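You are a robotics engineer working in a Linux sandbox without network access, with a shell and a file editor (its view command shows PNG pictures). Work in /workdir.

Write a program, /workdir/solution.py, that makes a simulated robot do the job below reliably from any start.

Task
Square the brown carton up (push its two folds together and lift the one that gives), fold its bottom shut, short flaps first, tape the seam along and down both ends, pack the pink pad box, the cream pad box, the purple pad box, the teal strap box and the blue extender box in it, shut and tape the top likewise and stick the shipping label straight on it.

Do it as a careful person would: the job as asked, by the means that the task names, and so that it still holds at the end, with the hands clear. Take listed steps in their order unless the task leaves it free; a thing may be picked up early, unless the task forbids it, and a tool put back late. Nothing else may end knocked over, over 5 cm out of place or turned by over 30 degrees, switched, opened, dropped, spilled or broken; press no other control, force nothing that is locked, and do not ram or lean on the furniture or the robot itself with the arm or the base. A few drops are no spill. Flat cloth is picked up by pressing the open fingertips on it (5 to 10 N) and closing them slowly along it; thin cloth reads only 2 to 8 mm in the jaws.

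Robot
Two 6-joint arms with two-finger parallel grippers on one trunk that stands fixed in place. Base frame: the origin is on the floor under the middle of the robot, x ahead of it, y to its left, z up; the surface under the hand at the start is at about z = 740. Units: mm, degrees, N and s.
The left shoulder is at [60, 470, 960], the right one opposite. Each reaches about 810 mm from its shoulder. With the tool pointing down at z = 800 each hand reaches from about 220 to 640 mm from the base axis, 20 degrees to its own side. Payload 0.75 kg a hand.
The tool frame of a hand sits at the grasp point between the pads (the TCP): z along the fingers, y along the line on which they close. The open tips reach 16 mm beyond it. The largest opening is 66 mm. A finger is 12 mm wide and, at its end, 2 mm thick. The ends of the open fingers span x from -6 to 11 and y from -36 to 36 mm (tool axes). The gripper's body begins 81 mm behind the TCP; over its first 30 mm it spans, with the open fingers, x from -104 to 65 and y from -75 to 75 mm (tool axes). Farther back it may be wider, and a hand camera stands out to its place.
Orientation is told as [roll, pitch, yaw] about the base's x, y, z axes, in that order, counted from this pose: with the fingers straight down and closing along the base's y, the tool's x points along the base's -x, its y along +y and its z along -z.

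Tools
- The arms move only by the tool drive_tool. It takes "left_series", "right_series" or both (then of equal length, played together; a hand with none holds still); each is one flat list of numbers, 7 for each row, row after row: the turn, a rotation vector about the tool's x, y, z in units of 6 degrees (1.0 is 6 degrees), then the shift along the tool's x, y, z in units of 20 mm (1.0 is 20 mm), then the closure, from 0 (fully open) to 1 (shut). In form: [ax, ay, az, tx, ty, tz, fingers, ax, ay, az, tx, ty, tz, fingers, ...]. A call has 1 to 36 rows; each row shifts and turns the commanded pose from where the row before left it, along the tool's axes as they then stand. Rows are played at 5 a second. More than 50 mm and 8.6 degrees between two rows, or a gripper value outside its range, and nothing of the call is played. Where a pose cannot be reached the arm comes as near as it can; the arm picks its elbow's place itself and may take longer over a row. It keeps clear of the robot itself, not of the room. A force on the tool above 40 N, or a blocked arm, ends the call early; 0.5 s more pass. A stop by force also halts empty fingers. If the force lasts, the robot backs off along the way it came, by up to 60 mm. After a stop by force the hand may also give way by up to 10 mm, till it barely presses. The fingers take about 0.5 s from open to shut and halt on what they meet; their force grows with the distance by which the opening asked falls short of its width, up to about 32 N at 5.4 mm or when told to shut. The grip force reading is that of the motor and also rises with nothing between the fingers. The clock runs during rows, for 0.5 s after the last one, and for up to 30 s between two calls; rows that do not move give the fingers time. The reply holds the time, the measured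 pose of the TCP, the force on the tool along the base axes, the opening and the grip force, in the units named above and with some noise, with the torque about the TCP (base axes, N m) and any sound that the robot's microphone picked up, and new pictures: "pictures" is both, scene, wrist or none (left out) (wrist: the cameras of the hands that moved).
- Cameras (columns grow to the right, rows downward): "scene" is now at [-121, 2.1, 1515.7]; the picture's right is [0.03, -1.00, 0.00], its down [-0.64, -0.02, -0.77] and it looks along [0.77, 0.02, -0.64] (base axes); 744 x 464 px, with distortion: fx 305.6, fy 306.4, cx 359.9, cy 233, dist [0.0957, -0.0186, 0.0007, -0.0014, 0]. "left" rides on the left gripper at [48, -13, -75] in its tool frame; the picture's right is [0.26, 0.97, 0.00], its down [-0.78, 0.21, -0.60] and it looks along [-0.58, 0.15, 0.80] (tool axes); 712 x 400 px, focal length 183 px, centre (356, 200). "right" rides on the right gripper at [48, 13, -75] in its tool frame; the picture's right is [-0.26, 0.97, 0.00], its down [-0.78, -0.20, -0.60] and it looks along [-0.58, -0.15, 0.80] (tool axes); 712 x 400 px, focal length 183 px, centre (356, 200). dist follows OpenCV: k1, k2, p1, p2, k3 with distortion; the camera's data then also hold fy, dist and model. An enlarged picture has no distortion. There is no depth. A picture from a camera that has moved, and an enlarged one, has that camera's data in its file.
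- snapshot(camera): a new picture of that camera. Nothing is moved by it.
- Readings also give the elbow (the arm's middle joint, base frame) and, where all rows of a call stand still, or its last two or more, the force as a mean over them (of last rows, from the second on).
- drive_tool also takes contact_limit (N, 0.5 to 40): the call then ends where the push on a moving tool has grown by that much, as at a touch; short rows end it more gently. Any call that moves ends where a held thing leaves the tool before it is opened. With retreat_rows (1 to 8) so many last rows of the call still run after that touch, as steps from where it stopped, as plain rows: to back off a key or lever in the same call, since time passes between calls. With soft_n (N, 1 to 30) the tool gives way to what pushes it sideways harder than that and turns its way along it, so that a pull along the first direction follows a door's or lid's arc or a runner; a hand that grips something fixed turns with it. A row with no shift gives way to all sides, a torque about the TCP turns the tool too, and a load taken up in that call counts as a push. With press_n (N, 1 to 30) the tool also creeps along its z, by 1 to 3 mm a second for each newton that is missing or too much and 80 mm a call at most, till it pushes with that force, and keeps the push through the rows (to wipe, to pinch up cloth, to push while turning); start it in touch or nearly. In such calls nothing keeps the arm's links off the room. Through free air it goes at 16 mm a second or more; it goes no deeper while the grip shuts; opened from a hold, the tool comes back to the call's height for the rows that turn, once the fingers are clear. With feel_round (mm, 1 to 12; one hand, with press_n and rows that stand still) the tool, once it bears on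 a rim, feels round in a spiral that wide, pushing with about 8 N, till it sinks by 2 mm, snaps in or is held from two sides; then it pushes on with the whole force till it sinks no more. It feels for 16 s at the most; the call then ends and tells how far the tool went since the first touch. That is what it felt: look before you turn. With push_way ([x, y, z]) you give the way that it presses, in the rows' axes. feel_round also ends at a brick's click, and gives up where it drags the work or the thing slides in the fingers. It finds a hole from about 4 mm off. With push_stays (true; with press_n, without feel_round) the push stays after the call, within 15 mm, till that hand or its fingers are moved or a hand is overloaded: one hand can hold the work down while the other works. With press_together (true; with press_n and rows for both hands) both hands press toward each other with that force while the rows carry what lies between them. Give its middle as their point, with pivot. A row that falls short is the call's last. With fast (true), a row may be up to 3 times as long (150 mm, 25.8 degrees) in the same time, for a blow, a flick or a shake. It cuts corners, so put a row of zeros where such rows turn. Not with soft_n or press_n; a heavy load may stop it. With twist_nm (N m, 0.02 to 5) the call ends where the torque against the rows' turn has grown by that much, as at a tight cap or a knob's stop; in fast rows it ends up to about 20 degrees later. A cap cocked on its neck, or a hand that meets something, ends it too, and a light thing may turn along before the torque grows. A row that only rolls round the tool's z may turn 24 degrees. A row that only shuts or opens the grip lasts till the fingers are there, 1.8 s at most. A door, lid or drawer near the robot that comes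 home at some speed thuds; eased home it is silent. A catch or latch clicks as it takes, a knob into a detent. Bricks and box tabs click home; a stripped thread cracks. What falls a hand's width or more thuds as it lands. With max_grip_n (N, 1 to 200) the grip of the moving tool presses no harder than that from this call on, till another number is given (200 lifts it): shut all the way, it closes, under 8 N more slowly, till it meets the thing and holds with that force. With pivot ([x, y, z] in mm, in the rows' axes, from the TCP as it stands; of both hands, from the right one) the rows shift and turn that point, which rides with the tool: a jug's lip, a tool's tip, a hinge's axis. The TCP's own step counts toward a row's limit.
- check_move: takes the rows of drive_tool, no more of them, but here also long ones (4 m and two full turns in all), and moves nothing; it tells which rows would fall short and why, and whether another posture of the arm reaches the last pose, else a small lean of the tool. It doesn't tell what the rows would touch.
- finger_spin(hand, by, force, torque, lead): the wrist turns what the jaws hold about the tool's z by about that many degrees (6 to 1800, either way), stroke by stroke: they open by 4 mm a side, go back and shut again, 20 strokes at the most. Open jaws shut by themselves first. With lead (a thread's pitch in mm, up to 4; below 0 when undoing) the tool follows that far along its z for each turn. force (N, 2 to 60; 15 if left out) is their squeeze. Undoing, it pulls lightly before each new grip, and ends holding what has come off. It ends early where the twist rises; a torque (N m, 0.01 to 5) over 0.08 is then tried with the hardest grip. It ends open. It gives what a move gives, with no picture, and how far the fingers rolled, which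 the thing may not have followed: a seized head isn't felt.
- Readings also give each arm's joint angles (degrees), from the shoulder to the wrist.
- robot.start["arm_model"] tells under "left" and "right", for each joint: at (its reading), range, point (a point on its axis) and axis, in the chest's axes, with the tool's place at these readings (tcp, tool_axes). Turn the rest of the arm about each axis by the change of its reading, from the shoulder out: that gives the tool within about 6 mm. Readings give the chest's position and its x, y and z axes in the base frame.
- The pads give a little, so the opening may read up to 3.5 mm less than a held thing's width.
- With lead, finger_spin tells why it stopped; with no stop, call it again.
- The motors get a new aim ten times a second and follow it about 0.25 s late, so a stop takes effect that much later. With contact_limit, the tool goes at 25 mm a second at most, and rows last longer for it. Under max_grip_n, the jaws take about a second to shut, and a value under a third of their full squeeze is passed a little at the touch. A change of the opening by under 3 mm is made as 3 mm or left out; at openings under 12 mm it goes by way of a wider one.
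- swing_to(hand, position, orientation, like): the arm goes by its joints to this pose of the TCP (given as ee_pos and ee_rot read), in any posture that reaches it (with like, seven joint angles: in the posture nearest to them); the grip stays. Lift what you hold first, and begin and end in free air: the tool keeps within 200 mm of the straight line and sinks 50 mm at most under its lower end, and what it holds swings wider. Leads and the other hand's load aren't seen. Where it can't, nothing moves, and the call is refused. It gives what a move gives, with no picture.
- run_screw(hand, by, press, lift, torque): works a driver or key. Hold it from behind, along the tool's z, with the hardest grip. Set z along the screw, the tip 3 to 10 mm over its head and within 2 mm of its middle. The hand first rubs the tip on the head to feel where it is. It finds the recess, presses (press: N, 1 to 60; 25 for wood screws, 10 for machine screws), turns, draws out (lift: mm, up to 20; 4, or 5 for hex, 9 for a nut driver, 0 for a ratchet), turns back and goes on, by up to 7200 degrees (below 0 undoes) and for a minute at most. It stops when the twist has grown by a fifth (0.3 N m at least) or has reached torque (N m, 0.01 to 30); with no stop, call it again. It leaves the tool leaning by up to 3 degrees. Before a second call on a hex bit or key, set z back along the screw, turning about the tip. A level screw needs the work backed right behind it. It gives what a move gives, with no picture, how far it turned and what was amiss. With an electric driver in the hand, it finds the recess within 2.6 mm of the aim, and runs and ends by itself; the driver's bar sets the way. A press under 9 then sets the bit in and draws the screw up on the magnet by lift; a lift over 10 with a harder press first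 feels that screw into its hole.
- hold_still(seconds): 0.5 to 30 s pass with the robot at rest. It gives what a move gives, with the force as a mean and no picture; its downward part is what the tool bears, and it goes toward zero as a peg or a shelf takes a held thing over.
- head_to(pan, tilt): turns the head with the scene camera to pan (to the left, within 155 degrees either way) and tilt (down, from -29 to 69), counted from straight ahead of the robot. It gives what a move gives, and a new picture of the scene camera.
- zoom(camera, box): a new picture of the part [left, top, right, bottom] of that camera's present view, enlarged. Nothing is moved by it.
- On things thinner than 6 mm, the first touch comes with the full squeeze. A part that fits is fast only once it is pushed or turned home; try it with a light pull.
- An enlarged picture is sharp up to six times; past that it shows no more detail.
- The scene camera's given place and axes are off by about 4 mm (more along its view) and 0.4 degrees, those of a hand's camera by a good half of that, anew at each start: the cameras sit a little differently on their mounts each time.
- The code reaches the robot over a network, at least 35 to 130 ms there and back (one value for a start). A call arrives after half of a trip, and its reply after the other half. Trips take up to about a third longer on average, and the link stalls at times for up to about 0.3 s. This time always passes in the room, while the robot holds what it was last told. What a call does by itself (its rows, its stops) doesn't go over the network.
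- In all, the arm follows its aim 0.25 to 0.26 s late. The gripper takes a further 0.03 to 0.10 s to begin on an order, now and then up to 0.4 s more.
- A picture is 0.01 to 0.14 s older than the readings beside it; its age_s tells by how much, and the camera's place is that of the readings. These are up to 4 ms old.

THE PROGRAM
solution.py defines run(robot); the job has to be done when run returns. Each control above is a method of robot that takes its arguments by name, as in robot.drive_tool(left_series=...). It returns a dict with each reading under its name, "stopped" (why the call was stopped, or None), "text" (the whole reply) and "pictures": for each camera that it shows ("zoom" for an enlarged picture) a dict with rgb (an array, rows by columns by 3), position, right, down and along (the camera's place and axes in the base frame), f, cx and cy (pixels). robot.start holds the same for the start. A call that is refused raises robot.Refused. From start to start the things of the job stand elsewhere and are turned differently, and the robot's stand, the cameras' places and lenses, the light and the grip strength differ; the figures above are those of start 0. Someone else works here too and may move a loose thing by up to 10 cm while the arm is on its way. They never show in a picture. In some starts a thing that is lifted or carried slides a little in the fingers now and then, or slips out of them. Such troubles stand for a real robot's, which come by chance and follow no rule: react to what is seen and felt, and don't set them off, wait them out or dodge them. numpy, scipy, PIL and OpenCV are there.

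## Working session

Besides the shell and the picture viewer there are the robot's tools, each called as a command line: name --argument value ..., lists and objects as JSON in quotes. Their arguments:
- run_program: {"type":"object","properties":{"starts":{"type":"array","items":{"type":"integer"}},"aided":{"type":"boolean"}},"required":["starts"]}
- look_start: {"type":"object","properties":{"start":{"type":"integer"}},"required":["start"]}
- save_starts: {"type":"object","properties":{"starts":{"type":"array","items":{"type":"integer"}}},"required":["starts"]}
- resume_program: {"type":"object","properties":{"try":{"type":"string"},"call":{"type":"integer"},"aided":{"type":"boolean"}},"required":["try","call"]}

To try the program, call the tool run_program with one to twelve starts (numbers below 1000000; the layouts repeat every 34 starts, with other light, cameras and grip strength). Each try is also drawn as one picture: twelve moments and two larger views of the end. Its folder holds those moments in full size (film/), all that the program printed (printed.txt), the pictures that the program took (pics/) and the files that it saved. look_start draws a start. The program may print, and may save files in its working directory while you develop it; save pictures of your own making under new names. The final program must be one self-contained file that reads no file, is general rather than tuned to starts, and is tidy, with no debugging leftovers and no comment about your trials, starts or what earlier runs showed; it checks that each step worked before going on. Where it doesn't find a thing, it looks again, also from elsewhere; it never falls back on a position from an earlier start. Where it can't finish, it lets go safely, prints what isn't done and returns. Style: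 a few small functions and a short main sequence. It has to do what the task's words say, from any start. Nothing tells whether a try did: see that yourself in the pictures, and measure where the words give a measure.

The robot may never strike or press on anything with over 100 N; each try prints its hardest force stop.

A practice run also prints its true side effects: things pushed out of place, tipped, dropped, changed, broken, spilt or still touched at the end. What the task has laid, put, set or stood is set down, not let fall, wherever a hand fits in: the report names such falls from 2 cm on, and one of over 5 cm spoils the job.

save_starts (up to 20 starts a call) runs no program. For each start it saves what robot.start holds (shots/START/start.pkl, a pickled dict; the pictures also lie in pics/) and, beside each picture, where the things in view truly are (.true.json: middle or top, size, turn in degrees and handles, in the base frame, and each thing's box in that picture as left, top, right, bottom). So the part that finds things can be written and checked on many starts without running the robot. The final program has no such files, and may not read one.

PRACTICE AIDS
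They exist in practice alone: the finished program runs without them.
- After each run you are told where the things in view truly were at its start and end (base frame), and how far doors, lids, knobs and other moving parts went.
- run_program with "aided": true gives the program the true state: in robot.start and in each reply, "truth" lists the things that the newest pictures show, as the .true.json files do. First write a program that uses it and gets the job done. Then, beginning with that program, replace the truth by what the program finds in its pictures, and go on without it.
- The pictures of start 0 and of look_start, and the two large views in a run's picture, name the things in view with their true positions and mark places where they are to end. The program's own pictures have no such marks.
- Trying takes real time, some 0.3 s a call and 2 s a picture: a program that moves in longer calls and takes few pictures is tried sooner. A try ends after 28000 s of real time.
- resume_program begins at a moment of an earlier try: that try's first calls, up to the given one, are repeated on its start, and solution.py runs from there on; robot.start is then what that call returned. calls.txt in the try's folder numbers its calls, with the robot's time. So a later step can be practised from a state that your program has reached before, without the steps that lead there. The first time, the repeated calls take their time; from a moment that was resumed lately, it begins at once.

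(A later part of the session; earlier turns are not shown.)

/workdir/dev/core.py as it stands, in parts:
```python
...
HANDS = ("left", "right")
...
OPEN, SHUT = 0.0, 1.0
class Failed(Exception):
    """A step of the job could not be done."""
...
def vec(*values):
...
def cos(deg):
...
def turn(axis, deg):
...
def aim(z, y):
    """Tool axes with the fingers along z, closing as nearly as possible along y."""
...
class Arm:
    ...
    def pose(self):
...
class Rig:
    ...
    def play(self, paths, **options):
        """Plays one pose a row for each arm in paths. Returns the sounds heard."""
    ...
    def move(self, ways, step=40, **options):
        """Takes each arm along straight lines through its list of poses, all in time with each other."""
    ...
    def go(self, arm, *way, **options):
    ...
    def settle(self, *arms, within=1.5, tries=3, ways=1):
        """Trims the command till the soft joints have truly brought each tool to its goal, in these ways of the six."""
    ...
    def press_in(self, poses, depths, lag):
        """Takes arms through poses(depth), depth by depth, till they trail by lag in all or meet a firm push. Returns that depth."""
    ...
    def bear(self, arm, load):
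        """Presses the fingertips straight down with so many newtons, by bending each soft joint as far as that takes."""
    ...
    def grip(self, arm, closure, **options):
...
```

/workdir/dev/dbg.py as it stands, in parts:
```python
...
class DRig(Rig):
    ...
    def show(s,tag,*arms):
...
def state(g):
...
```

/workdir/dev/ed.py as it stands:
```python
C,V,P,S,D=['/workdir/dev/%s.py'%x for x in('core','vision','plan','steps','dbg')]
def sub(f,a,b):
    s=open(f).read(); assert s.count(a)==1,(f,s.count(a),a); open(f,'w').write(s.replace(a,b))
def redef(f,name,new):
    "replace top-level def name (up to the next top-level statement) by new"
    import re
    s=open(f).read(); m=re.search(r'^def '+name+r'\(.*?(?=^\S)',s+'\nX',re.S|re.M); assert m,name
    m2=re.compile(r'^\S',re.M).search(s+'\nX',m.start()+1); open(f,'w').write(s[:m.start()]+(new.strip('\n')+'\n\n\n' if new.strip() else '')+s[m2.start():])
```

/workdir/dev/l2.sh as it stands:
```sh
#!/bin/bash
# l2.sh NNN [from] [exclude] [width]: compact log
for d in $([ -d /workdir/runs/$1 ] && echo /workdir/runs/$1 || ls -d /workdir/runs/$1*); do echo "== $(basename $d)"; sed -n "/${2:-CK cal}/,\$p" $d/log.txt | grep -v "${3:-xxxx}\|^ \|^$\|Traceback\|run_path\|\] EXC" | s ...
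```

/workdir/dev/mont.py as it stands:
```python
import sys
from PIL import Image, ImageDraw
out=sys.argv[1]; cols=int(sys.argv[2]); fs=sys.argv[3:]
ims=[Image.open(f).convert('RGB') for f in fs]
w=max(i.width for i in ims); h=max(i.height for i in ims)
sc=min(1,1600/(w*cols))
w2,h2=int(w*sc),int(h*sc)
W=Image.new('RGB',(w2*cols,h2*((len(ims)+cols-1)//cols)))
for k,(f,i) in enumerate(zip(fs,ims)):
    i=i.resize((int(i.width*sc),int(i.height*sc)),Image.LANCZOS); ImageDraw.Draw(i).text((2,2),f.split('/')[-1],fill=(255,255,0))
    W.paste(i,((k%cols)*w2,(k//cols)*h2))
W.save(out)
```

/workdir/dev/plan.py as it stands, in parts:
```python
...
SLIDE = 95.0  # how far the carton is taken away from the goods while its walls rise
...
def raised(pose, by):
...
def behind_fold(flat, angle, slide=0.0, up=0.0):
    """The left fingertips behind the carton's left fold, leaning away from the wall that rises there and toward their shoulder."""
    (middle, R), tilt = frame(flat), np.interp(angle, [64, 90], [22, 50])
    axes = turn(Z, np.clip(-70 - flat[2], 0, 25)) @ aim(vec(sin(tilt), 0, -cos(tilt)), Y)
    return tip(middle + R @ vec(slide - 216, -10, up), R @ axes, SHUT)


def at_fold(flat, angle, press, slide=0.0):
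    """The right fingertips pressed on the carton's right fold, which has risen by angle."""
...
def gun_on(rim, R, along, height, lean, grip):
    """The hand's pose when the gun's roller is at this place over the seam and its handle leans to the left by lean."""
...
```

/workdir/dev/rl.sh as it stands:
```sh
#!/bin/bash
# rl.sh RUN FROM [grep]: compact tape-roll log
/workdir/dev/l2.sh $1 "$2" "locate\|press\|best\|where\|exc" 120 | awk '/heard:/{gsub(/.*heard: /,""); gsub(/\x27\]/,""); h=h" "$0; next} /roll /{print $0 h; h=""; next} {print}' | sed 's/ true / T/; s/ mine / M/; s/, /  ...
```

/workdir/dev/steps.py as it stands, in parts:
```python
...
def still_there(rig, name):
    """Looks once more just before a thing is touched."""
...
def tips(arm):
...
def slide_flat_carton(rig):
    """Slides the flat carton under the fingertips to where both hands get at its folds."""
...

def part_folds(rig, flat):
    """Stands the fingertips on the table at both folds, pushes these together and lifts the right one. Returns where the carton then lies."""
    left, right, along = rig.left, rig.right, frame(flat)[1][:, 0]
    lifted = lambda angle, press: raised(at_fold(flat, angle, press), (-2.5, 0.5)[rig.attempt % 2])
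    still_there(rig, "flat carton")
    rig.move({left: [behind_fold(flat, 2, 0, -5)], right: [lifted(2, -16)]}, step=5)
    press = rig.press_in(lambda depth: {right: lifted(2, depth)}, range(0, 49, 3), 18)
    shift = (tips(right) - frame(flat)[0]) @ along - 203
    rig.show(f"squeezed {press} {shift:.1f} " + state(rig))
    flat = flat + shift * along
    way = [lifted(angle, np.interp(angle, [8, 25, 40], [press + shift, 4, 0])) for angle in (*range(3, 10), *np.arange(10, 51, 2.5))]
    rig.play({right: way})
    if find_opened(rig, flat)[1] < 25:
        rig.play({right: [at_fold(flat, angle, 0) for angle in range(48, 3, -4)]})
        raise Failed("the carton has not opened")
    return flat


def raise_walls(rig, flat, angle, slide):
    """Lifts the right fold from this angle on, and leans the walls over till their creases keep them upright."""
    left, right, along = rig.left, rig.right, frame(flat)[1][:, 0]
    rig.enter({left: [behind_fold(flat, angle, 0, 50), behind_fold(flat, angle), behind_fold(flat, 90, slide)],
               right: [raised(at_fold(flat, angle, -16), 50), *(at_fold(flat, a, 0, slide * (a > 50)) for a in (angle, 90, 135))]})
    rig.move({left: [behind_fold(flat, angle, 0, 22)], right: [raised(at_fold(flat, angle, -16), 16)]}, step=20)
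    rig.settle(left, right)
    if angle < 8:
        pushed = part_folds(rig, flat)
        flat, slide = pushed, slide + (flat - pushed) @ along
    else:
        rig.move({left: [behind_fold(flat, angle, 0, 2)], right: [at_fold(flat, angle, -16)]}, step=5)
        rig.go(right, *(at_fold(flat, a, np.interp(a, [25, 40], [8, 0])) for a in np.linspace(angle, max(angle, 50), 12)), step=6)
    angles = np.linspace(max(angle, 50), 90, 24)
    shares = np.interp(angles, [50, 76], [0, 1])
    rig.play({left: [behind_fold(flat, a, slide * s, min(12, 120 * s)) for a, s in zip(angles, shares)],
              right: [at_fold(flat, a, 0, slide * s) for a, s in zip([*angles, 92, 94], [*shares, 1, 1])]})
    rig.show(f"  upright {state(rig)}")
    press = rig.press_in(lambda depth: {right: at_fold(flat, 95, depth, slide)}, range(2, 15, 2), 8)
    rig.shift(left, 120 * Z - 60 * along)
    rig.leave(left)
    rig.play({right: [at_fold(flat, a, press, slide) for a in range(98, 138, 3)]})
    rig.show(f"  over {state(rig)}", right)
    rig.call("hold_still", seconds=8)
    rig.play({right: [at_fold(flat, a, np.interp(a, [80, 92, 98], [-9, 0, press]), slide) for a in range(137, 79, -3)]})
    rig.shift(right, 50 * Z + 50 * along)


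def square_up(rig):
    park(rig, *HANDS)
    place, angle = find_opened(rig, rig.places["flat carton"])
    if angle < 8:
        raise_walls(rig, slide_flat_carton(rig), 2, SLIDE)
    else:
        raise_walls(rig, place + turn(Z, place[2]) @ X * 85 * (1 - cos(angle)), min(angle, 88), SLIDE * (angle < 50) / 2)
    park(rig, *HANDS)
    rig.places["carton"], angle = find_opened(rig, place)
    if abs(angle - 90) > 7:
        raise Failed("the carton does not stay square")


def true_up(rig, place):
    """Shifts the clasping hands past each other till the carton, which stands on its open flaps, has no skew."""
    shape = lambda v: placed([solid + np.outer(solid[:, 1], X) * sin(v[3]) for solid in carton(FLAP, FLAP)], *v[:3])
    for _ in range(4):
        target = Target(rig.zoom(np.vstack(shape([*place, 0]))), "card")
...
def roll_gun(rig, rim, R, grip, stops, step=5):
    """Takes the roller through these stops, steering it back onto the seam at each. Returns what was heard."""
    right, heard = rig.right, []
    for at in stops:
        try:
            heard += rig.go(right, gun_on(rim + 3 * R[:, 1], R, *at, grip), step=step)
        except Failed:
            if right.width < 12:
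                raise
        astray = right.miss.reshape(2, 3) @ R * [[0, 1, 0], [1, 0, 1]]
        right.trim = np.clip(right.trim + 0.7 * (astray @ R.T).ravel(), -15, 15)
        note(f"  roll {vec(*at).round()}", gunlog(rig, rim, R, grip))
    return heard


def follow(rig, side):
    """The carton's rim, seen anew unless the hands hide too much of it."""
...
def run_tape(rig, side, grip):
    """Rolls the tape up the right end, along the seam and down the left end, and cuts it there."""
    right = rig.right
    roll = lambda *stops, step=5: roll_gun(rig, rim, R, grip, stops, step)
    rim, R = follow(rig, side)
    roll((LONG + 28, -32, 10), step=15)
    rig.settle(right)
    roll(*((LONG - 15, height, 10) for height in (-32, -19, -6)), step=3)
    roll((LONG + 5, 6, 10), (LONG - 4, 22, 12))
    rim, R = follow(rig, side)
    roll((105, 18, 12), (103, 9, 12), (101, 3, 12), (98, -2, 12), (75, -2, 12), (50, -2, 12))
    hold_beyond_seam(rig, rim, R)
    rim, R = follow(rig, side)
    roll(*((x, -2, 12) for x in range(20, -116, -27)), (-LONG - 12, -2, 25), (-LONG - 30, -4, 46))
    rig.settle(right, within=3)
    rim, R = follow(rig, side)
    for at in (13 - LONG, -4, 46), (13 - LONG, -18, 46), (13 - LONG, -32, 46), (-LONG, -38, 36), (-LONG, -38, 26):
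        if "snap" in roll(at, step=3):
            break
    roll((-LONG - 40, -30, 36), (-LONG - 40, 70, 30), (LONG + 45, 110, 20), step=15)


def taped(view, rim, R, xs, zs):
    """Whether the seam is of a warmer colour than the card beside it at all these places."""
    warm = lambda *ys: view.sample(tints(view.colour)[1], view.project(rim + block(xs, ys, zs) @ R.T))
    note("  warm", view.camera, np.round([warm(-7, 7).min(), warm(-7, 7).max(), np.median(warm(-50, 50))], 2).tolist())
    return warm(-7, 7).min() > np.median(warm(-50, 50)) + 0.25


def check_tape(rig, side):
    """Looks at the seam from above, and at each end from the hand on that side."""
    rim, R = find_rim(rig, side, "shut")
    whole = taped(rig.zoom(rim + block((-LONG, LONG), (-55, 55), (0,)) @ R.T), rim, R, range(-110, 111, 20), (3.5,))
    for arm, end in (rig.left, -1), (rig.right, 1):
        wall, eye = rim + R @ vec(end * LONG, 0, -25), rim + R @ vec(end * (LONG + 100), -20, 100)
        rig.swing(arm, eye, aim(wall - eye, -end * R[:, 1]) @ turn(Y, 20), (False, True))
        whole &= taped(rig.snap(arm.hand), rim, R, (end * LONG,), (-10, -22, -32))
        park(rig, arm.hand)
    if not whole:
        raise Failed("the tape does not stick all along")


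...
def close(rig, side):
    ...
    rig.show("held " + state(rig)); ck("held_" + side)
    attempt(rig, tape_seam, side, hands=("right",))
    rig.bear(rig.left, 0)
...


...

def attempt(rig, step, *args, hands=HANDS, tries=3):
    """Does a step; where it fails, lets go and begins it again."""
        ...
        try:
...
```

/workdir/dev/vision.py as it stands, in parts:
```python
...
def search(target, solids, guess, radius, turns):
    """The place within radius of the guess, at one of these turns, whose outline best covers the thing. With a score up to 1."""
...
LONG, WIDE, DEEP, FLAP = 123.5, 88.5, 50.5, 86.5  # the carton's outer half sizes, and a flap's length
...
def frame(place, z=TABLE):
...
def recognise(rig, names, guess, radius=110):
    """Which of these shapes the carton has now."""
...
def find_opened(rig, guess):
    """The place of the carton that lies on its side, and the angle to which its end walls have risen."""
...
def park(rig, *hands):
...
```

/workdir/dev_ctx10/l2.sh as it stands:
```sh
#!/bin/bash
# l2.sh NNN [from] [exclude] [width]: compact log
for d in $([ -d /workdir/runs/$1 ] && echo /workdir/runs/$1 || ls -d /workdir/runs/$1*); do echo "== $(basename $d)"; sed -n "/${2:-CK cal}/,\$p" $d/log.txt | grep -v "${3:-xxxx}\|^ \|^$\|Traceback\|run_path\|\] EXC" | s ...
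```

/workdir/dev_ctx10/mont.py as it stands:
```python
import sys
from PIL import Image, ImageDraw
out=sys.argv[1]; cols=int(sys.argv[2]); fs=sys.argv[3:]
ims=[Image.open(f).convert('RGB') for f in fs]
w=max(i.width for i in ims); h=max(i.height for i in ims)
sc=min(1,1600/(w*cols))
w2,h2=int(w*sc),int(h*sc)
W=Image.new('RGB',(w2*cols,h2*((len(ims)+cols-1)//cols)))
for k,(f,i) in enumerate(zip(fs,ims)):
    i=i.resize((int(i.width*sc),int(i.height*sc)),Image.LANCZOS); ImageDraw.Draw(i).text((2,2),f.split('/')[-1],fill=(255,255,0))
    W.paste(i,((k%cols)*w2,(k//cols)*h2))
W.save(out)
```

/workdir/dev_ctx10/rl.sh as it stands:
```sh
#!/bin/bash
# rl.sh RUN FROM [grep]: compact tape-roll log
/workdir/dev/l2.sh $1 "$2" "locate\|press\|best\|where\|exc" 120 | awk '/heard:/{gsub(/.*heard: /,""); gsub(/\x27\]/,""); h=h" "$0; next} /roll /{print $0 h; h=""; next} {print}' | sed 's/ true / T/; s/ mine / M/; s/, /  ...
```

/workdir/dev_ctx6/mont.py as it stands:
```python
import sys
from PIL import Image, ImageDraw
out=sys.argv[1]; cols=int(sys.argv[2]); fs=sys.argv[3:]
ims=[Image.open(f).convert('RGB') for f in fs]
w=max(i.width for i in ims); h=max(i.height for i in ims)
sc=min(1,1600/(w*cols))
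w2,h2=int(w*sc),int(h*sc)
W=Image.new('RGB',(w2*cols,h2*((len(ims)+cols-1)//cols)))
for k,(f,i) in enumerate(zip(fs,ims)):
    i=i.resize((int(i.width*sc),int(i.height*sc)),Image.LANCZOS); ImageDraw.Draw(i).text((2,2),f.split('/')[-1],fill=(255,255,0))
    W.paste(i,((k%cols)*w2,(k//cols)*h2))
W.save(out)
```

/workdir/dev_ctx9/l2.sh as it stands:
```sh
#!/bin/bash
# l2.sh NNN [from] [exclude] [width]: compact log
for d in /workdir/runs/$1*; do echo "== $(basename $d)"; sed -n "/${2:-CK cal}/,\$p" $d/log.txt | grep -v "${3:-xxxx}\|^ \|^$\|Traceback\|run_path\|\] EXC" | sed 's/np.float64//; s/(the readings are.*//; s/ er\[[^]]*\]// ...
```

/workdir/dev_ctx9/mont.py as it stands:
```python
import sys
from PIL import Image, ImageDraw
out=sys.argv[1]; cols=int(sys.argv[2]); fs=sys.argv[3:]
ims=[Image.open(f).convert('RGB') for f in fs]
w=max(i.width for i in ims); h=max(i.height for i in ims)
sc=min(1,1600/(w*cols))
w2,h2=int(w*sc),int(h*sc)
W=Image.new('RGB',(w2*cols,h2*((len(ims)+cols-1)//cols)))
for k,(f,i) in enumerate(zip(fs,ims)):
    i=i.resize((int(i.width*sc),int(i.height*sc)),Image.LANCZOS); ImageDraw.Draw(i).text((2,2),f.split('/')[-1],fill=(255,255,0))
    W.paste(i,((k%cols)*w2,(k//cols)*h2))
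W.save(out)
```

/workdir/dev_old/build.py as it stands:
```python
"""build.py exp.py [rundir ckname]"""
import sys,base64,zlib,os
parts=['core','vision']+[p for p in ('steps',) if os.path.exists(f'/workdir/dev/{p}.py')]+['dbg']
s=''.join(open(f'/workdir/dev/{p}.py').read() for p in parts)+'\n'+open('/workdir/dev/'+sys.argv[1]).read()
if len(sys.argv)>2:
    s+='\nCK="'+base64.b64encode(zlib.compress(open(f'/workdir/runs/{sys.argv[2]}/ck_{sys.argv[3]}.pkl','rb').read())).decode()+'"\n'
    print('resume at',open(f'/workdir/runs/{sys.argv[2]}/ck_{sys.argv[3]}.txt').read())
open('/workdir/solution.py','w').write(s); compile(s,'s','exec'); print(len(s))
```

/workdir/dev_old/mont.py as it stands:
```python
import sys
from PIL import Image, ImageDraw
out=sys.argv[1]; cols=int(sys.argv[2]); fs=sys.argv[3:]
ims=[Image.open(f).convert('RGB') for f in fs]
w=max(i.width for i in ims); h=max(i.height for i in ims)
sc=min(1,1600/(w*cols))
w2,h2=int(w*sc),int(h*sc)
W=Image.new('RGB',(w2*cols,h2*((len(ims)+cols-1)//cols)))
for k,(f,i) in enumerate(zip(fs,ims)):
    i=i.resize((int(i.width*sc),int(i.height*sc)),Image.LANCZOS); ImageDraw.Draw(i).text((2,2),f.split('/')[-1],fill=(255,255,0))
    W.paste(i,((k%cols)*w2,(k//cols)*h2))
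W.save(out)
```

```bash
cd /workdir && dev/rl.sh 078 "held L" | cut -c1-110 | sed 's/ C \[/ [/'; grep "bears\|held L" runs/078*/log.txt | sed 's/.* L p/L p/' | cut -c1-80; grep "locate carton" runs/078*/log.txt | sed 's/.*score//' | tr '\n' ' '
```

```text
== 078_start15
[195] held L p[356.7 -151.2 942.7] e[-0 1.2 -2.8] F[-2 3 19] w65.6 R p[219.5 -399.4 1100.3] e[-0.5 0.6 0.3] F[
[206] lifted pivot -4 O-err [-4.1 2.6 -4.5] w 21.9 
[207] grip [0.3 0.5 -2.3 -0.2 -4.7 -0.2] 0.76
[211] REFUSED swing_to it found no way there; nothing moved
[216] grip [0.1 1.2 0.1 0.4 0.5 0.4] 0.71
[217] follow [381.6 -224 -74.9] 
[218] [152 -32 10] w 21.9 T[147 -6 -37] M[150 1 -34] F 4 [294 -245] -76
[221] [108 -32 10] w 22.4 T[130 -4 -34] M[125 2 -31] F 17 [294 -245] -76 rip
[222] [108 -19 10] w 22.5 T[131 -4 -25] M[122 2 -22] F 16 [293 -245] -76
[223] [108 -6 10] w 22.5 T[131 -3 -11] M[122 4 -8] F 16 [293 -245] -76 rip
[224] [128 6 10] w 22 T[132 1 -0] M[129 3 5] F 9 [294 -245] -76
[225] [120 22 12] w 22 T[118 3 18] M[117 5 23] F 16 [294 -245] -76
[226] follow [381.3 -224.3 -75.1] 
[227] [105 18 12] w 22 T[103 1 15] M[104 3 19] F 12 [294 -245] -76
[228] [103 9 12] w 22 T[104 5 13] M[103 9 17] F 12 [294 -245] -76 rip
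[229] [101 3 12] w 21.9 T[103 2 13] M[103 9 17] F 15 [292 -245] -76
[230] [98 -2 12] w 21.9 T[105 1 13] M[103 6 17] F 18 [290 -246] -76
[231] [75 -2 12] w 21.9 T[82 -5 13] M[83 3 17] F 11 [289 -246] -76 rip
[232] [50 -2 12] w 21.9 T[57 -5 13] M[58 2 17] F 12 [289 -246] -76 rip
[242] bears [291 -245 876] -76 tilt 90 back.b=90 back.wall=88 front.b=90 left.b=90 left.wall=92 right.b=90 L
[243] follow [379.3 -224 -75.8] 
[244] [20 -2 12] w 21.9 T[30 -4 13] M[29 4 17] F 11 [292 -245] -76 rip rip
[245] [-7 -2 12] w 21.9 T[1 -4 13] M[1 3 17] F 12 [293 -245] -76 rip
[246] [-34 -2 12] w 21.9 T[-26 -5 13] M[-27 3 17] F 11 [293 -245] -76 rip
[247] [-61 -2 12] w 21.9 T[-52 -7 13] M[-53 3 17] F 13 [293 -245] -76 rip
[248] [-88 -2 12] w 21.9 T[-82 -8 13] M[-82 2 17] F 13 [293 -245] -76 rip
[249] [-115 -2 12] w 21.9 T[-106 -7 13] M[-109 3 17] F 14 [293 -245] -76 rip
[250] [-136 -2 25] w 21.9 T[-139 -15 -1] M[-140 -6 2] F 19 [294 -245] -76
[251] [-154 -4 46] w 21.9 T[-155 -11 -7] M[-156 -1 -6] F 32 [294 -245] -76
[253] follow [379.3 -224 -75.8] 
[254] [-110 -4 46] w 21.9 T[-130 -14 -17] M[-128 -1 -14] F 33 [302 -259] -73 rip
[255] [-110 -18 46] w 21.9 T[-130 -11 -25] M[-128 1 -22] F 11 [303 -259] -73 rip
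[256] [-110 -32 46] w 21.9 T[-126 -9 -36] M[-126 5 -35] F 10 [308 -260] -73 snap
[257] [-164 -30 36] w 21.9 T[-166 -9 -34] M[-164 5 -30] F 26 [308 -260] -73
[258] [-164 70 30] w 21.9 T[-169 -10 64] M[-165 5 69] F 33 [308 -260] -73
[259] [168 110 20] w 21.9 T[162 -5 105] M[166 4 110] F 15 [308 -260] -73
[271] grip [-4.1 -0.4 -0.2 -0.2 1 0.2] 0.76
[276] down pivot -3.6 O-err [0.4 6.4 -4 ] w 21.8 [442 -569 772] yaw 6 tilt 2
[285] [306 -261 876] -73 tilt 90 back.b=90 back.wall=88 front.b=90 left.b=90 left.wall=92 right.b=90 right.w
[287] warm scene [1.1100000143051147 1.2300000190734863 0.4399999976158142]
[289] warm left [0.14000000059604645 0.9700000286102295 0.49000000953674316]
[295] warm right [0.9599999785423279 0.9700000286102295 0.3799999952316284]
[298] [306 -261 876] -73 tilt 90 back.b=90 front.b=90 left.b=90 left.wall=92 right.b=90 right.wall=92
L p[ 356.7 -151.2  942.7] e[-0.   1.2 -2.8] er[ 0.7 -0.3 -0.4] F[-2.  3. 19.] w6
L p[ 429.8 -110.6  945.7] e[0.3 1.  3.7] er[-0.4 -0.3 -0.1] F[-0.  1. 23.] w17.8
 0.78 match 0.60  0.78 match 0.61  0.74 match 0.51  0.81 match 0.55  0.54 match 0.38  0.55 match 0.39  0.91 match 0.95 
```

```bash
cd /workdir && ls runs/078*/pics | grep png | tail -9 | tr '\n' ' '; python3 dev/mont.py view/a.png 2 $(ls runs/078*/pics/*_left.png | tail -1) $(ls runs/078*/pics/*_right.png | tail -1)
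```

```text
294_zoom.png 295_zoom.png 315_zoom.png 330_zoom.png 331_zoom.png 332_zoom.png 334_left.png 340_right.png 344_scene.png 
```

View /workdir/view/a.png

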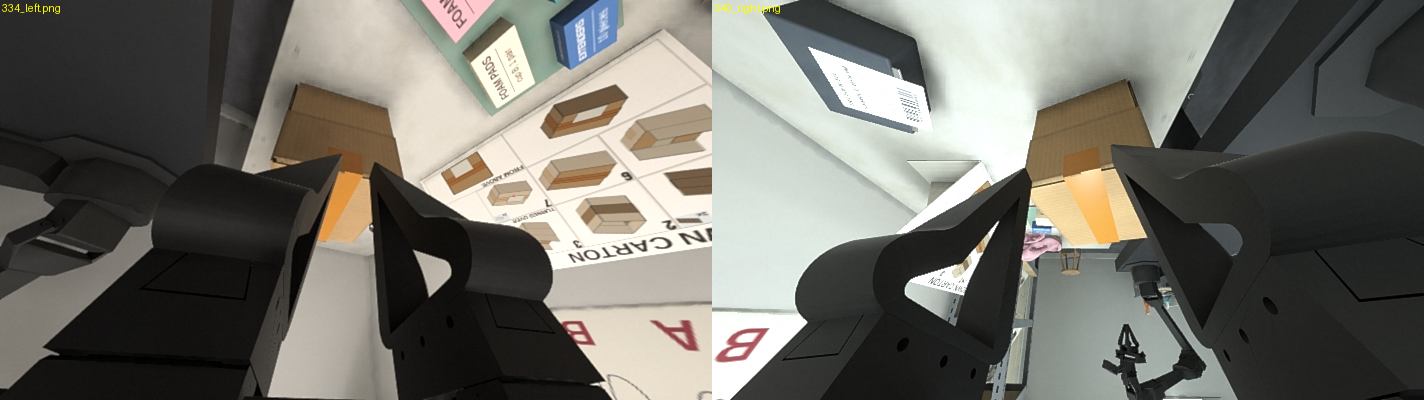

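```bash
cd /workdir && cat > dev/x3.py <<'EOF'
import re,glob,sys,numpy as np
np.set_printoptions(precision=0,suppress=True,linewidth=200)
for f in sorted(sum((glob.glob(f'/workdir/runs/{a}*/log.txt') for a in sys.argv[1:]),[])):
    rows=[]
    for l in open(f):
        m=re.search(r'roll \[(.*?)\] w (\S+) true \[(.*?)\] mine \[(.*?)\]',l)
        if m: rows.append(np.r_[[float(x) for x in (m[1]+' '+m[3]+' '+m[4]+' '+m[2]).split()]])
    if not rows: continue
    r=np.array(rows); cuts=[0]+[i for i in range(1,len(r)) if r[i-1,1]==110]+[len(r)]
    for a,b in zip(cuts,cuts[1:]):
        s=r[a:b]; parts={'app':s[:1],'Rw':s[(s[:,0]>80)&(s[:,0]<125)&(s[:,1]<-10)],'top':s[(abs(s[:,0])<100)&(s[:,1]==-2)],'Lw':s[(s[:,0]<-100)&(s[:,0]>-120)&(s[:,1]<-3)&(s[:,2]==46)]}
        print(f.split('/')[3],*[f"{k} Ty {p[:,4].mean():.0f} d{(p[:,3:6]-p[:,6:9]).mean(0)}" for k,p in parts.items() if len(p)],'w',s[:,9].max())
EOF
python3 dev/x3.py 074 075 076 078 | sed 's/\. / /g; s/\.\]/]/g; s/  */ /g'
```

```text
074_start10 app Ty -6 d[ 1 -7 -6] Rw Ty -2 d[16 -5 -2] top Ty -2 d[12 -5 -2] Lw Ty -5 d[-14 -5 -19] w 23.0
074_start10 app Ty -9 d[ 0 -8 -3] Rw Ty -2 d[12 -4 -2] top Ty -2 d[ 6 -5 -3] Lw Ty -2 d[ 0 -5 -5] w 22.3
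074_start10 app Ty -7 d[ 2 -8 -4] Rw Ty -4 d[ 2 -7 -6] w 22.0
074_start13 app Ty 0 d[-2 -1 -4] Rw Ty 3 d[12 2 -2] top Ty 2 d[10 -1 1] Lw Ty -1 d[ 3 -3 -3] w 22.6
074_start13 app Ty -2 d[-2 -3 -5] Rw Ty 0 d[18 -1 -2] top Ty 2 d[ 8 -1 -1] Lw Ty -4 d[ 0 -6 -6] w 23.8
074_start15 app Ty -7 d[-5 -8 -4] Rw Ty -4 d[14 -6 -0] top Ty -4 d[ 4 -7 -3] Lw Ty -9 d[ -1 -10 -11] w 23.2
074_start15 app Ty -6 d[-2 -7 -5] Rw Ty -5 d[-1 -8 -4] w 21.9
074_start21 app Ty -7 d[ 2 -8 -5] Rw Ty -1 d[22 -3 -2] top Ty 8 d[30 5 3] Lw Ty 11 d[41 7 25] w 36.3
074_start21 app Ty -9 d[ 0 -9 -2] Rw Ty -8 d[ 0 -10 -2] w 22.0
074_start32 app Ty -4 d[ 2 -5 -1] Rw Ty -4 d[21 -8 4] top Ty -2 d[12 -4 2] Lw Ty -3 d[ 3 -4 -2] w 23.6
074_start33 app Ty -7 d[-2 -9 -4] Rw Ty -3 d[12 -6 -1] top Ty -4 d[ 7 -6 -1] Lw Ty -8 d[ 0 -10 -4] w 22.6
074_start33 app Ty -9 d[-2 -9 -4] Rw Ty -28 d[ 9 -30 3] w 23.0
075_start15 app Ty -6 d[-4 -8 -8] Rw Ty -2 d[ 9 -4 -8] top Ty -3 d[ 3 -6 -9] w 22.8
076_start21 app Ty -5 d[ 1 -7 -4] Rw Ty -4 d[16 -7 -4] top Ty -2 d[ 8 -5 -6] Lw Ty -7 d[ 3 -10 -7] w 23.2
078_start15 app Ty -6 d[-3 -7 -3] Rw Ty -4 d[ 7 -6 -3] top Ty -5 d[ 0 -8 -4] Lw Ty -11 d[ -1 -13 -2] w 22.5
```

```bash
cd /workdir && python3 - <<'EOF'
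exec(open('dev/ed.py').read())
sub(S,"gun_on(rim + 3 * R[:, 1], R, *at, grip)","gun_on(rim + np.interp(at[0], [-110, 0], [9, 6]) * R[:, 1], R, *at, grip)")
sub(S,'''    rim, R = follow(rig, side)
    for at in (13 - LONG, -4, 46), (13 - LONG, -18, 46), (13 - LONG, -32, 46), (-LONG''','''    for at in (11 - LONG, -4, 46), (11 - LONG, -18, 46), (11 - LONG, -32, 46), (-LONG''')
sub(S,"aim(wall - eye, -end * R[:, 1]) @ turn(Y, 20), (False, True))\n","aim(wall - eye, -end * R[:, 1]), (False, True))\n        rig.grip(arm, OPEN)\n")
sub(S,"np.median(warm(-50, 50))], 2).tolist())","np.median(warm(-50, 50))], 2).astype(str))")
EOF
for s in 3 33; do dev/l2.sh 074_start$s "CK survey" "locate\|best\|where\|^\[[0-9]*\] CK" 200 | sed -n '2,/upright/p' | head -16; done; grep -h "squeezed" runs/074*/log.txt | sed 's/C.*L p/L p/; s/  */ /g' | cut -c1-200
```

```text
[49] opened [491.5 -175. -82.8 0.8] score 0.89 match 0.90 | C [474, -86, 742] -83 tilt 0
[55] slid C [439, -72, 742] -83 tilt 0 back.wall=178 left.wall=2 L p[349.9 -52.5 770.8] e[4.5 -3.2 7. ] F[11. -16. -3.] w0 R p[467.4 -270. 771. ] e[8.1 -2.8 6.5] F[16. 6. 1.] w0
[56] slid C [434, -70, 742] -83 tilt 0 back.wall=178 left.wall=2 L p[345.6 -49.8 770.6] e[0.2 -0.4 6.9] F[11. -17. -2.] w0 R p[461.3 -267.3 770.8] e[2. -0. 6.3] F[17. 5. 0.] w0
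[71] ! drive_tool ['stopped in row 6 (left hand): the force on the tool passed its limit at 40 N 
[71] FAILED square_up a move was cut short: stopped in row 6 (left hand): the force on the tool passed its limit at 40 N 
[83] opened [454.7 -158.6 -84. -0.2] score 0.86 match 0.92 | C [435, -70, 742] -83 tilt 0 back.wall=178
 0 [(0, 13)] 3 [(1, 8)] 6 [(5, 12)] 9 [(8, 15)] 12 [(11, 18)] 15 [(14, 20)] 18 [(17, 23)] 21 [(20, 23)]
[103] squeezed 21 -1.2 C [437, -62, 742] -83 tilt 0 back.wall=178 left.wall=2 L p[415.6 60.3 760.4] e[3.2 -2.5 10.6] F[-14. 18. 20.] w0 R p[466. -360.5 760.5] e[8.1 -18.8 0.1] F[-12. -20. 6.] w0
[105] opened [518.5 -198.6 -73. 6.7] score 0.69 match 0.39 | C [438, -57, 780] -82 tilt 18 back.wall=178 left.wall=2
[105] FAILED square_up the carton was not found C [438, -57, 780] -82 tilt 18 back.wall=178 left.wall=2
[108] ! drive_tool ['stopped in row 7 (left hand): the force on the tool passed its limit at 40 N 
[108] at exc L p[410.4 81.8 761.8] e[0. 0. 0.] F[1. -2. 2.] w20 R p[463.4 -317.2 891.3] e[9.8 -16.1 5.9] F[-3. -2. -1.] w0
[108] C [426, -38, 781] -80 tilt 19 back.wall=178 left.wall=2
[48] opened [480.6 -201.8 -89.7 0.8] score 0.92 match 0.91 | C [470, -115, 742] -90 tilt 0 back.wall=178
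[55] slid C [449, -123, 742] -84 tilt 0 back.wall=178 left.wall=2 L p[362.1 -99.4 771.7] e[6.3 -0. 7.8] F[-8. 21. 9.] w0 R p[478.4 -319. 772. ] e[7.4 -0.1 7.5] F[16. 5. 1.] w0
[56] slid C [442, -124, 742] -84 tilt 0 back.wall=178 left.wall=2 L p[355.5 -101.7 771.4] e[-0.2 -2.4 7.5] F[13. -20. -3.] w0 R p[472.7 -319.5 772.2] e[1.7 -0.5 7.7] F[16. 3. 1.] w0
 0 [(14, 19)] 3 [(14, 17)] 6 [(12, 13)] 9 [(15, 17)] 12 [(18, 20)] 15 [(20, 23)]
[75] squeezed 15 5.4 C [444, -122, 742] -84 tilt 0 back.wall=178 left.wall=2 L p[427.4 4.2 763.2] e[3.6 -7.6 13.3] F[-4. 4. 13.] w0 R p[473.5 -418.7 760.2] e[5.2 -19.8 2.6] F[6. -18. 12.] w0
[77] opened [528.6 -268.6 -71.1 9.2] score 0.70 match 0.47 | C [445, -114, 778] -84 tilt 18 back.wall=178 left.wall=2
[78] FAILED square_up the carton has not opened C [445, -120, 742] -85 tilt 0 back.wall=178 left.wall=2
[90] opened [459.5 -209.3 -83.2 0.8] score 0.89 match 0.93 | C [439, -123, 742] -83 tilt 0 back.wall=178
 0 [(4, 8)] 3 [(7, 12)] 6 [(10, 13)] 9 [(12, 15)] 12 [(15, 18)] 15 [(18, 20)] 18 [(21, 22)]
[108] squeezed 18 2.8 C [441, -118, 742] -83 tilt 0 back.wall=178 left.wall=2 L p[427. 7.4 761.4] e[7.6 -4.5 11.5] F[-4. 6. 14.] w0 R p[471.5 -415.7 760. ] e[3.9 -20.4 -0.5] F[12. -18. 2.] w0
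[110] opened [456.5 -175.4 -83.8 49.2] score 0.80 match 0.88 | C [441, -120, 742] -84 tilt 0 back.wall=131 left.wall=49
[111] upright C [450, -205, 745] -82 tilt 2 back.wall=86 left.wall=94 L p[432.8 -73.9 761.4] e[4.7 2.8 -0.8] F[7. -8. -11.] w0 R p[461.6 -323.2 928.3] e[2.4 -0.7 11.1] F[-12. -10. 10.] w0
[78] squeezed 24 -4.2 L p[467.9 36.1 758.5] e[8.1 0.3 8.6] er[-0.8 -1. 0.5] F[-5. 8. 12.] w0.0 R p[ 472.2 -387.6 759.2] e[ 7. -19.6 1.9] er[-0.9 -0.5 -1.5] F[ -9. -19. 8.] w0.0
[80] squeezed 21 -0.7 L p[413. 69.4 759.2] e[9.1 1.1 9.4] er[-1. -1. 0.8] F[-9. 15. 16.] w0.0 R p[ 432. -358. 756.9] e[ 5.2 -19.9 -0.4] er[-0.6 -0.4 -1.1] F[-12. -24. 9.] w0.0
[99] squeezed 18 2.3 L p[426.3 -15.3 759.3] e[ 4.2 -2.4 9.4] er[-0.8 -0.5 0.2] F[-8. 13. 10.] w0.0 R p[ 439.9 -442.7 758.7] e[ 3.4 -20.1 1.2] er[-0.6 -0.7 -1.4] F[ 5. -23. 15.] w0.0
[81] squeezed 21 -0.0 L p[318.9 179. 759.4] e[ 3.7 -3.1 9.6] er[-1.1 -0.6 0.1] F[-12. 16. 22.] w0.0 R p[ 390.8 -239. 758.7] e[ 9.3 -19.5 1.3] er[-1. -0.3 -1. ] F[-10. -27. 14.] w0.0
[85] squeezed 18 0.0 L p[351. -45.8 759.4] e[ 1.6 -2.4 9.6] er[-0.8 -0.2 -0.2] F[-8. 16. 14.] w0.0 R p[ 419.7 -465.6 760.6] e[ 6.6 -17.1 3.2] er[-0.7 -1.2 -1.6] F[ 13. -19. -4.] w0.0
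[103] squeezed 21 -1.2 L p[415.6 60.3 760.4] e[ 3.2 -2.5 10.6] er[-0.4 -0.6 0.1] F[-14. 18. 20.] w0.0 R p[ 466. -360.5 760.5] e[ 8.1 -18.8 0.1] er[-1.1 -0.5 -1.1] F[-12. -20. 6.] w0.0
[78] squeezed 21 -3.0 L p[456.8 34.8 756.6] e[6.6 2.3 6.8] er[-0.3 -0.5 0.3] F[-7. 12. 14.] w0.0 R p[ 424.7 -391.3 758.7] e[ 2.8 -18. 1.4] er[-1. -0.3 -1.5] F[-14. -22. 17.] w0.0
[75] squeezed 15 5.4 L p[427.4 4.2 763.2] e[ 3.6 -7.6 13.3] er[-1.5 -1.2 -0.4] F[-4. 4. 13.] w0.0 R p[ 473.5 -418.7 760.2] e[ 5.2 -19.8 2.6] er[-0.9 -0.8 -1.7] F[ 6. -18. 12.] w0.0
[108] squeezed 18 2.8 L p[427. 7.4 761.4] e[ 7.6 -4.5 11.5] er[-0.9 -1.2 -0.1] F[-4. 6. 14.] w0.0 R p[ 471.5 -415.7 760. ] e[ 3.9 -20.4 -0.5] er[-0.6 -0.2 -1.6] F[ 12. -18. 2.] w0.0
```

```bash
cd /workdir && python3 - <<'EOF'
exec(open('dev/ed.py').read())
sub(P,"vec(slide - 216, -10, up)","vec(slide - 220, -10, up)")
redef(S,'part_folds','''
def part_folds(rig, flat):
    """Stands the fingertips on the table at both folds, pushes these together and lifts the right one. Returns where the carton then lies."""
    left, right, along = rig.left, rig.right, frame(flat)[1][:, 0]
    up, lag = ((-1.5, 19), (0.5, 23), (-3, 25))[rig.attempt % 3]
    lifted = lambda angle, press: raised(at_fold(flat, angle, press), up)
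    still_there(rig, "flat carton")
    rig.move({left: [behind_fold(flat, 2, 0, 10)], right: [raised(lifted(2, -16), 6)]}, step=5)
    rig.settle(left, right, tries=2)
    rig.press_in(lambda depth: {left: behind_fold(flat, 2, 0, -depth)}, range(-2, 9, 2), 5)
    rig.go(right, lifted(2, -16), step=3)
    rig.show("  stands")
    press = rig.press_in(lambda depth: {right: lifted(2, depth)}, range(0, 58, 3), lag)
    shift = (tips(right) - frame(flat)[0]) @ along - 203
    rig.show(f"squeezed {press} {shift:.1f} " + state(rig))
    flat = flat + shift * along
    way = [lifted(angle, np.interp(angle, [8, 25, 40], [press + shift, 4, 0])) for angle in (*range(3, 10), *np.arange(10, 51, 2.5))]
    rig.play({right: way})
    with suppress(Failed):
        if find_opened(rig, flat)[1] > 25:
            return flat
    rig.play({right: [at_fold(flat, angle, 0) for angle in range(48, 3, -4)]})
    raise Failed("the carton has not opened")
''')
sub(S,"behind_fold(flat, a, slide * s, min(12, 120 * s))","behind_fold(flat, a, slide * s + 4 * min(1, 5 * s), min(12, 120 * s))")
redef(S,'square_up','''
def square_up(rig):
    """Raises the walls, from wherever they are, unless they stand square."""
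    def look():
        park(rig, *HANDS)
        rig.places["carton"], angle = find_opened(rig, rig.places.get("carton", rig.places["flat carton"]))
        return rig.places["carton"], angle

    place, angle = look()
    if angle < 8:
        rig.places["flat carton"] = place
        raise_walls(rig, slide_flat_carton(rig), 2, SLIDE)
    elif abs(angle - 90) > 7:
        raise_walls(rig, place + turn(Z, place[2]) @ X * 85 * (1 - cos(angle)), min(angle, 88), SLIDE * (angle < 50) / 2)
    if abs(look()[1] - 90) > 7:
        raise Failed("the carton does not stay square")
''')
sub(S,"hands=HANDS, tries=3)","hands=HANDS, tries=5)")
sub(S,'attempt(rig, tape_seam, side, hands=("right",))','attempt(rig, tape_seam, side, hands=("right",), tries=3)')
EOF
sed -n '/^def lying_carton/,/^$/p' dev/vision.py >/dev/null; python3 dev/build.py "job(g,'square_up','square_up')" 074_start3 survey
```

```text
resume 074_start3 at 46 36.8
```

resume_program --try "074_start3" --call 46 --aided true

```text
start 3: the program ran to its end; ended at 186 s after 99 calls; force stops 0; side effects: none; picture: runs/079_start3/film.png
truly, at the start (base frame, mm): brown carton middle [474.0, -86.0, 742.0], turned -83.0 degrees; pink pad box middle [565.0, 223.0, 767.0], turned 2.0 degrees; brown carton inside top [430.0, -92.0, 828.0], turned -83.0 degrees; cream pad box middle [420.0, 223.0, 767.0], turned -3.0 degrees; purple pad box middle [610.0, 137.0, 767.0], turned 0.0 degrees; teal strap box middle [487.0, 137.0, 764.0], turned 3.0 degrees; blue extender box middle [375.0, 137.0, 764.0], turned -4.0 degrees; shipping label middle [682.0, -334.0, 815.0], turned -95.0 degrees; brown carton front bottom flap middle [381.0, -98.0, 742.0], turned to 0.0 degrees (shut 90.0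, open 0.0); brown carton left bottom flap middle [380.0, -63.0, 749.0], turned to 0.0 degrees (shut 90.0, open 0.0); goods board middle [495.0, 180.0, 744.0], turned -90.0 degrees; brown carton back bottom flap middle [403.0, -267.0, 752.0], turned to 0.0 degrees (shut 90.0, open 0.0); brown carton left wall middle [470.0, -51.0, 749.0], turned to 2.0 degrees (shut 90.0, open 0.0); brown carton back wall middle [496.0, -255.0, 752.0], turned to 178.0 degrees (shut 90.0, open 0.0); brown carton left top flap middle [559.0, -40.0, 749.0], turned to 0.0 degrees (shut 90.0, open 0.0); brown carton front top flap middle [567.0, -74.0, 742.0], turned to 0.0 degrees (shut 90.0, open 0.0)
truly, at the end (base frame, mm): brown carton middle [454.0, -179.0, 742.0], turned -80.0 degrees; pink pad box middle [565.0, 223.0, 767.0], turned 2.0 degrees; brown carton inside top [410.0, -187.0, 828.0], turned -80.0 degrees; cream pad box middle [420.0, 223.0, 767.0], turned -3.0 degrees; purple pad box middle [610.0, 137.0, 767.0], turned 0.0 degrees; teal strap box middle [487.0, 137.0, 764.0], turned 3.0 degrees; blue extender box middle [374.0, 139.0, 764.0], turned -3.0 degrees; shipping label middle [682.0, -334.0, 815.0], turned -95.0 degrees; brown carton back bottom flap middle [362.0, -198.0, 915.0], turned to 0.0 degrees (shut 90.0, open 0.0); brown carton right bottom flap middle [386.0, -316.0, 828.0], turned to -0.0 degrees (shut 90.0, open 0.0); brown carton back wall middle [455.0, -182.0, 915.0], turned to 91.0 degrees (shut 90.0, open 0.0); brown carton right wall middle [475.0, -301.0, 829.0], turned to 89.0 degrees (shut 90.0, open 0.0); brown carton front bottom flap middle [362.0, -195.0, 742.0], turned to 0.6 degrees (shut 90.0, open 0.0); brown carton left bottom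 flap middle [346.0, -76.0, 829.0], turned to 0.3 degrees (shut 90.0, open 0.0); brown carton back top flap middle [547.0, -166.0, 915.0], turned to 0.0 degrees (shut 90.0, open 0.0)
truly, parts that move: brown carton front bottom flap turns from 90 (shut) to 0 (open) degrees: 0 at the start, 0 to 0.6 on the way, 0.6 at the end; brown carton left bottom flap turns from 90 (shut) to 0 (open) degrees: 0 at the start, 0 to 0.3 on the way, 0.3 at the end; brown carton back bottom flap turns from 90 (shut) to 0 (open) degrees: 0 at the start, 0 to 0 on the way, 0 at the end; brown carton left wall turns from 90 (shut) to 0 (open) degrees: 2 at the start, 2 to 135 on the way, 89 at the end; brown carton back wall turns from 90 (shut) to 0 (open) degrees: 178 at the start, 45 to 178 on the way, 91 at the end; brown carton left top flap turns from 90 (shut) to 0 (open) degrees: 0 at the start, 0 to 0 on the way, 0 at the end; brown carton front top flap turns from 90 (shut) to 0 (open) degrees: 0 at the start, 0 to 0.2 on the way, 0.2 at the end; brown carton back top flap turns from 90 (shut) to 0 (open) degrees: 0 at the start, 0 to 0 on the way, 0 at the end
square_up: the carton has not opened
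```

```bash
cd /workdir && dev/l2.sh 079 "opened" "locate\|best\|where\|slid" 190 | head -40
```

```text
== 079_start3
[47] opened [491.4 -175. -82.8 0.8] score 0.89 match 0.90 | C [474, -86, 742] -83 tilt 0
[73] press -2 [(4, 22)]
 0 [(6, 22)]
[75] stands L p[412.4 65.3 760.5] e[0.3 0.3 5.7] F[-10. 11. 17.] w0 R p[462.9 -379.3 759.9] e[-0.2 0.9 0.3] F[-2. -0. 5.] w0
 0 [(4, 19)] 3 [(5, 16)] 6 [(0, 6)] 9 [(2, 15)] 12 [(5, 14)] 15 [(8, 14)] 18 [(11, 20)] 21 [(14, 21)] 24 [(17, 23)] 27 [(20, 29)]
[85] squeezed 27 -6.9 C [435, -58, 742] -83 tilt 0 back.wall=178 left.wall=2 L p[413.8 65. 760.5] e[1.7 0.1 5.6] F[-9. 12. 15.] w0 R p[463.6 -356.9 759.1] e[5.3 -19.4 0.9] F[-12. -21. 15.] w
[87] opened [497.3 -166.4 -76.5 14.8] score 0.71 match 0.22 | C [436, -53, 779] -82 tilt 17 back.wall=178 left.wall=2
[88] FAILED square_up the carton has not opened C [435, -59, 742] -84 tilt 0 back.wall=178 left.wall=2
[103] opened [450.1 -147.5 -83.2 0.6] score 0.87 match 0.92 | C [433, -59, 742] -83 tilt 0
[116] press -2 [(4, 25)]
 0 [(6, 26)]
[118] stands L p[410.9 76.5 760.5] e[0.7 -0.8 5.6] F[-13. 12. 15.] w0 R p[464.1 -368.7 762.9] e[2.4 -0.8 1.3] F[-6. 0. 5.] w0
 0 [(0, 12)] 3 [(0, 10)] 6 [(0, 12)] 9 [(3, 9)] 12 [(6, 14)] 15 [(8, 14)] 18 [(11, 17)] 21 [(14, 18)] 24 [(16, 22)] 27 [(19, 21)] 30 [(22, 23)] 33 [(24, 26)]
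[130] squeezed 33 -8.6 C [438, -45, 742] -83 tilt 0 back.wall=178 left.wall=2 L p[415.2 77.9 760.5] e[4.9 0.7 5.7] F[-11. 14. 16.] w0 R p[464.9 -342.6 761.7] e[8.6 -23.4 1.7] F[-10. -23. 8.]
[132] opened [449.3 -104.9 -84.4 48.2] score 0.77 match 0.90 | C [437, -46, 742] -84 tilt 0 back.wall=132 left.wall=48
[133] upright C [449, -138, 745] -81 tilt 2 back.wall=90 left.wall=90 L p[420.8 -10.7 761.3] e[1.7 4.6 -1. ] F[0. -0. 5.] w0 R p[453.5 -262.4 930.7] e[3.8 -1.3 13.4] F[-12. -12. 9.] w0
 2 [(15, 22)]
[137] over C [457, -153, 742] -80 tilt 0 back.wall=45 left.wall=135 R p[443.2 -154.7 881.9] e[5.9 -3.9 19.7] F[-11. -14. 16.] w0
[145] opened [459.8 -182.9 -80.8 88.9] score 0.84 match 0.96 | C [454, -179, 742] -80 tilt 0 back.wall=91 right.wall=89
[145] CK square_up t=186.4 C [454, -179, 742] -80 tilt 0 back.wall=91 right.wall=89
[145] JOB END
```

```bash
cd /workdir && python3 - <<'EOF'
exec(open('dev/ed.py').read())
redef(S,'part_folds','''
def part_folds(rig, flat):
    """Feels for the table at both folds, pushes these together and lifts the right one. Returns where the carton then lies."""
    left, right, along = rig.left, rig.right, frame(flat)[1][:, 0]
    up, lag = ((2, 23), (0, 23), (3.5, 20), (-1.5, 27), (2, 28))[rig.attempt]
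    beside = at_fold(flat, 2, -16)
    still_there(rig, "flat carton")
    rig.move({left: [behind_fold(flat, 2, 0, 10)], right: [raised(beside, 5)]}, step=5)
    rig.settle(left, right, tries=2)
    rig.press_in(lambda depth: {left: behind_fold(flat, 2, 0, -depth)}, range(-2, 9, 2), 5)
    rig.press_in(lambda depth: {right: raised(beside, -depth)}, range(4, 15, 2), 4)
    up += right.pose[0][2] - beside[0][2]
    rig.show(f"  stands {up:.1f}")
    lifted = lambda angle, press: raised(at_fold(flat, angle, press), up)
    rig.go(right, lifted(2, -16))
    press = rig.press_in(lambda depth: {right: lifted(2, depth)}, range(0, 58, 3), lag)
    shift = (tips(right) - frame(flat)[0]) @ along - 203
    rig.show(f"squeezed {press} {shift:.1f} " + state(rig))
    flat = flat + shift * along
    way = [lifted(angle, np.interp(angle, [8, 25, 40], [press + shift, 4, 0])) for angle in (*range(3, 10), *np.arange(10, 51, 2.5))]
    rig.play({right: way})
    with suppress(Failed):
        if find_opened(rig, flat)[1] > 25:
            return flat
    rig.play({right: [at_fold(flat, angle, 0) for angle in range(48, 3, -4)]})
    raise Failed("the carton has not opened")
''')
EOF
python3 dev/build.py "job(g)"
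```

```text
(no output)
```

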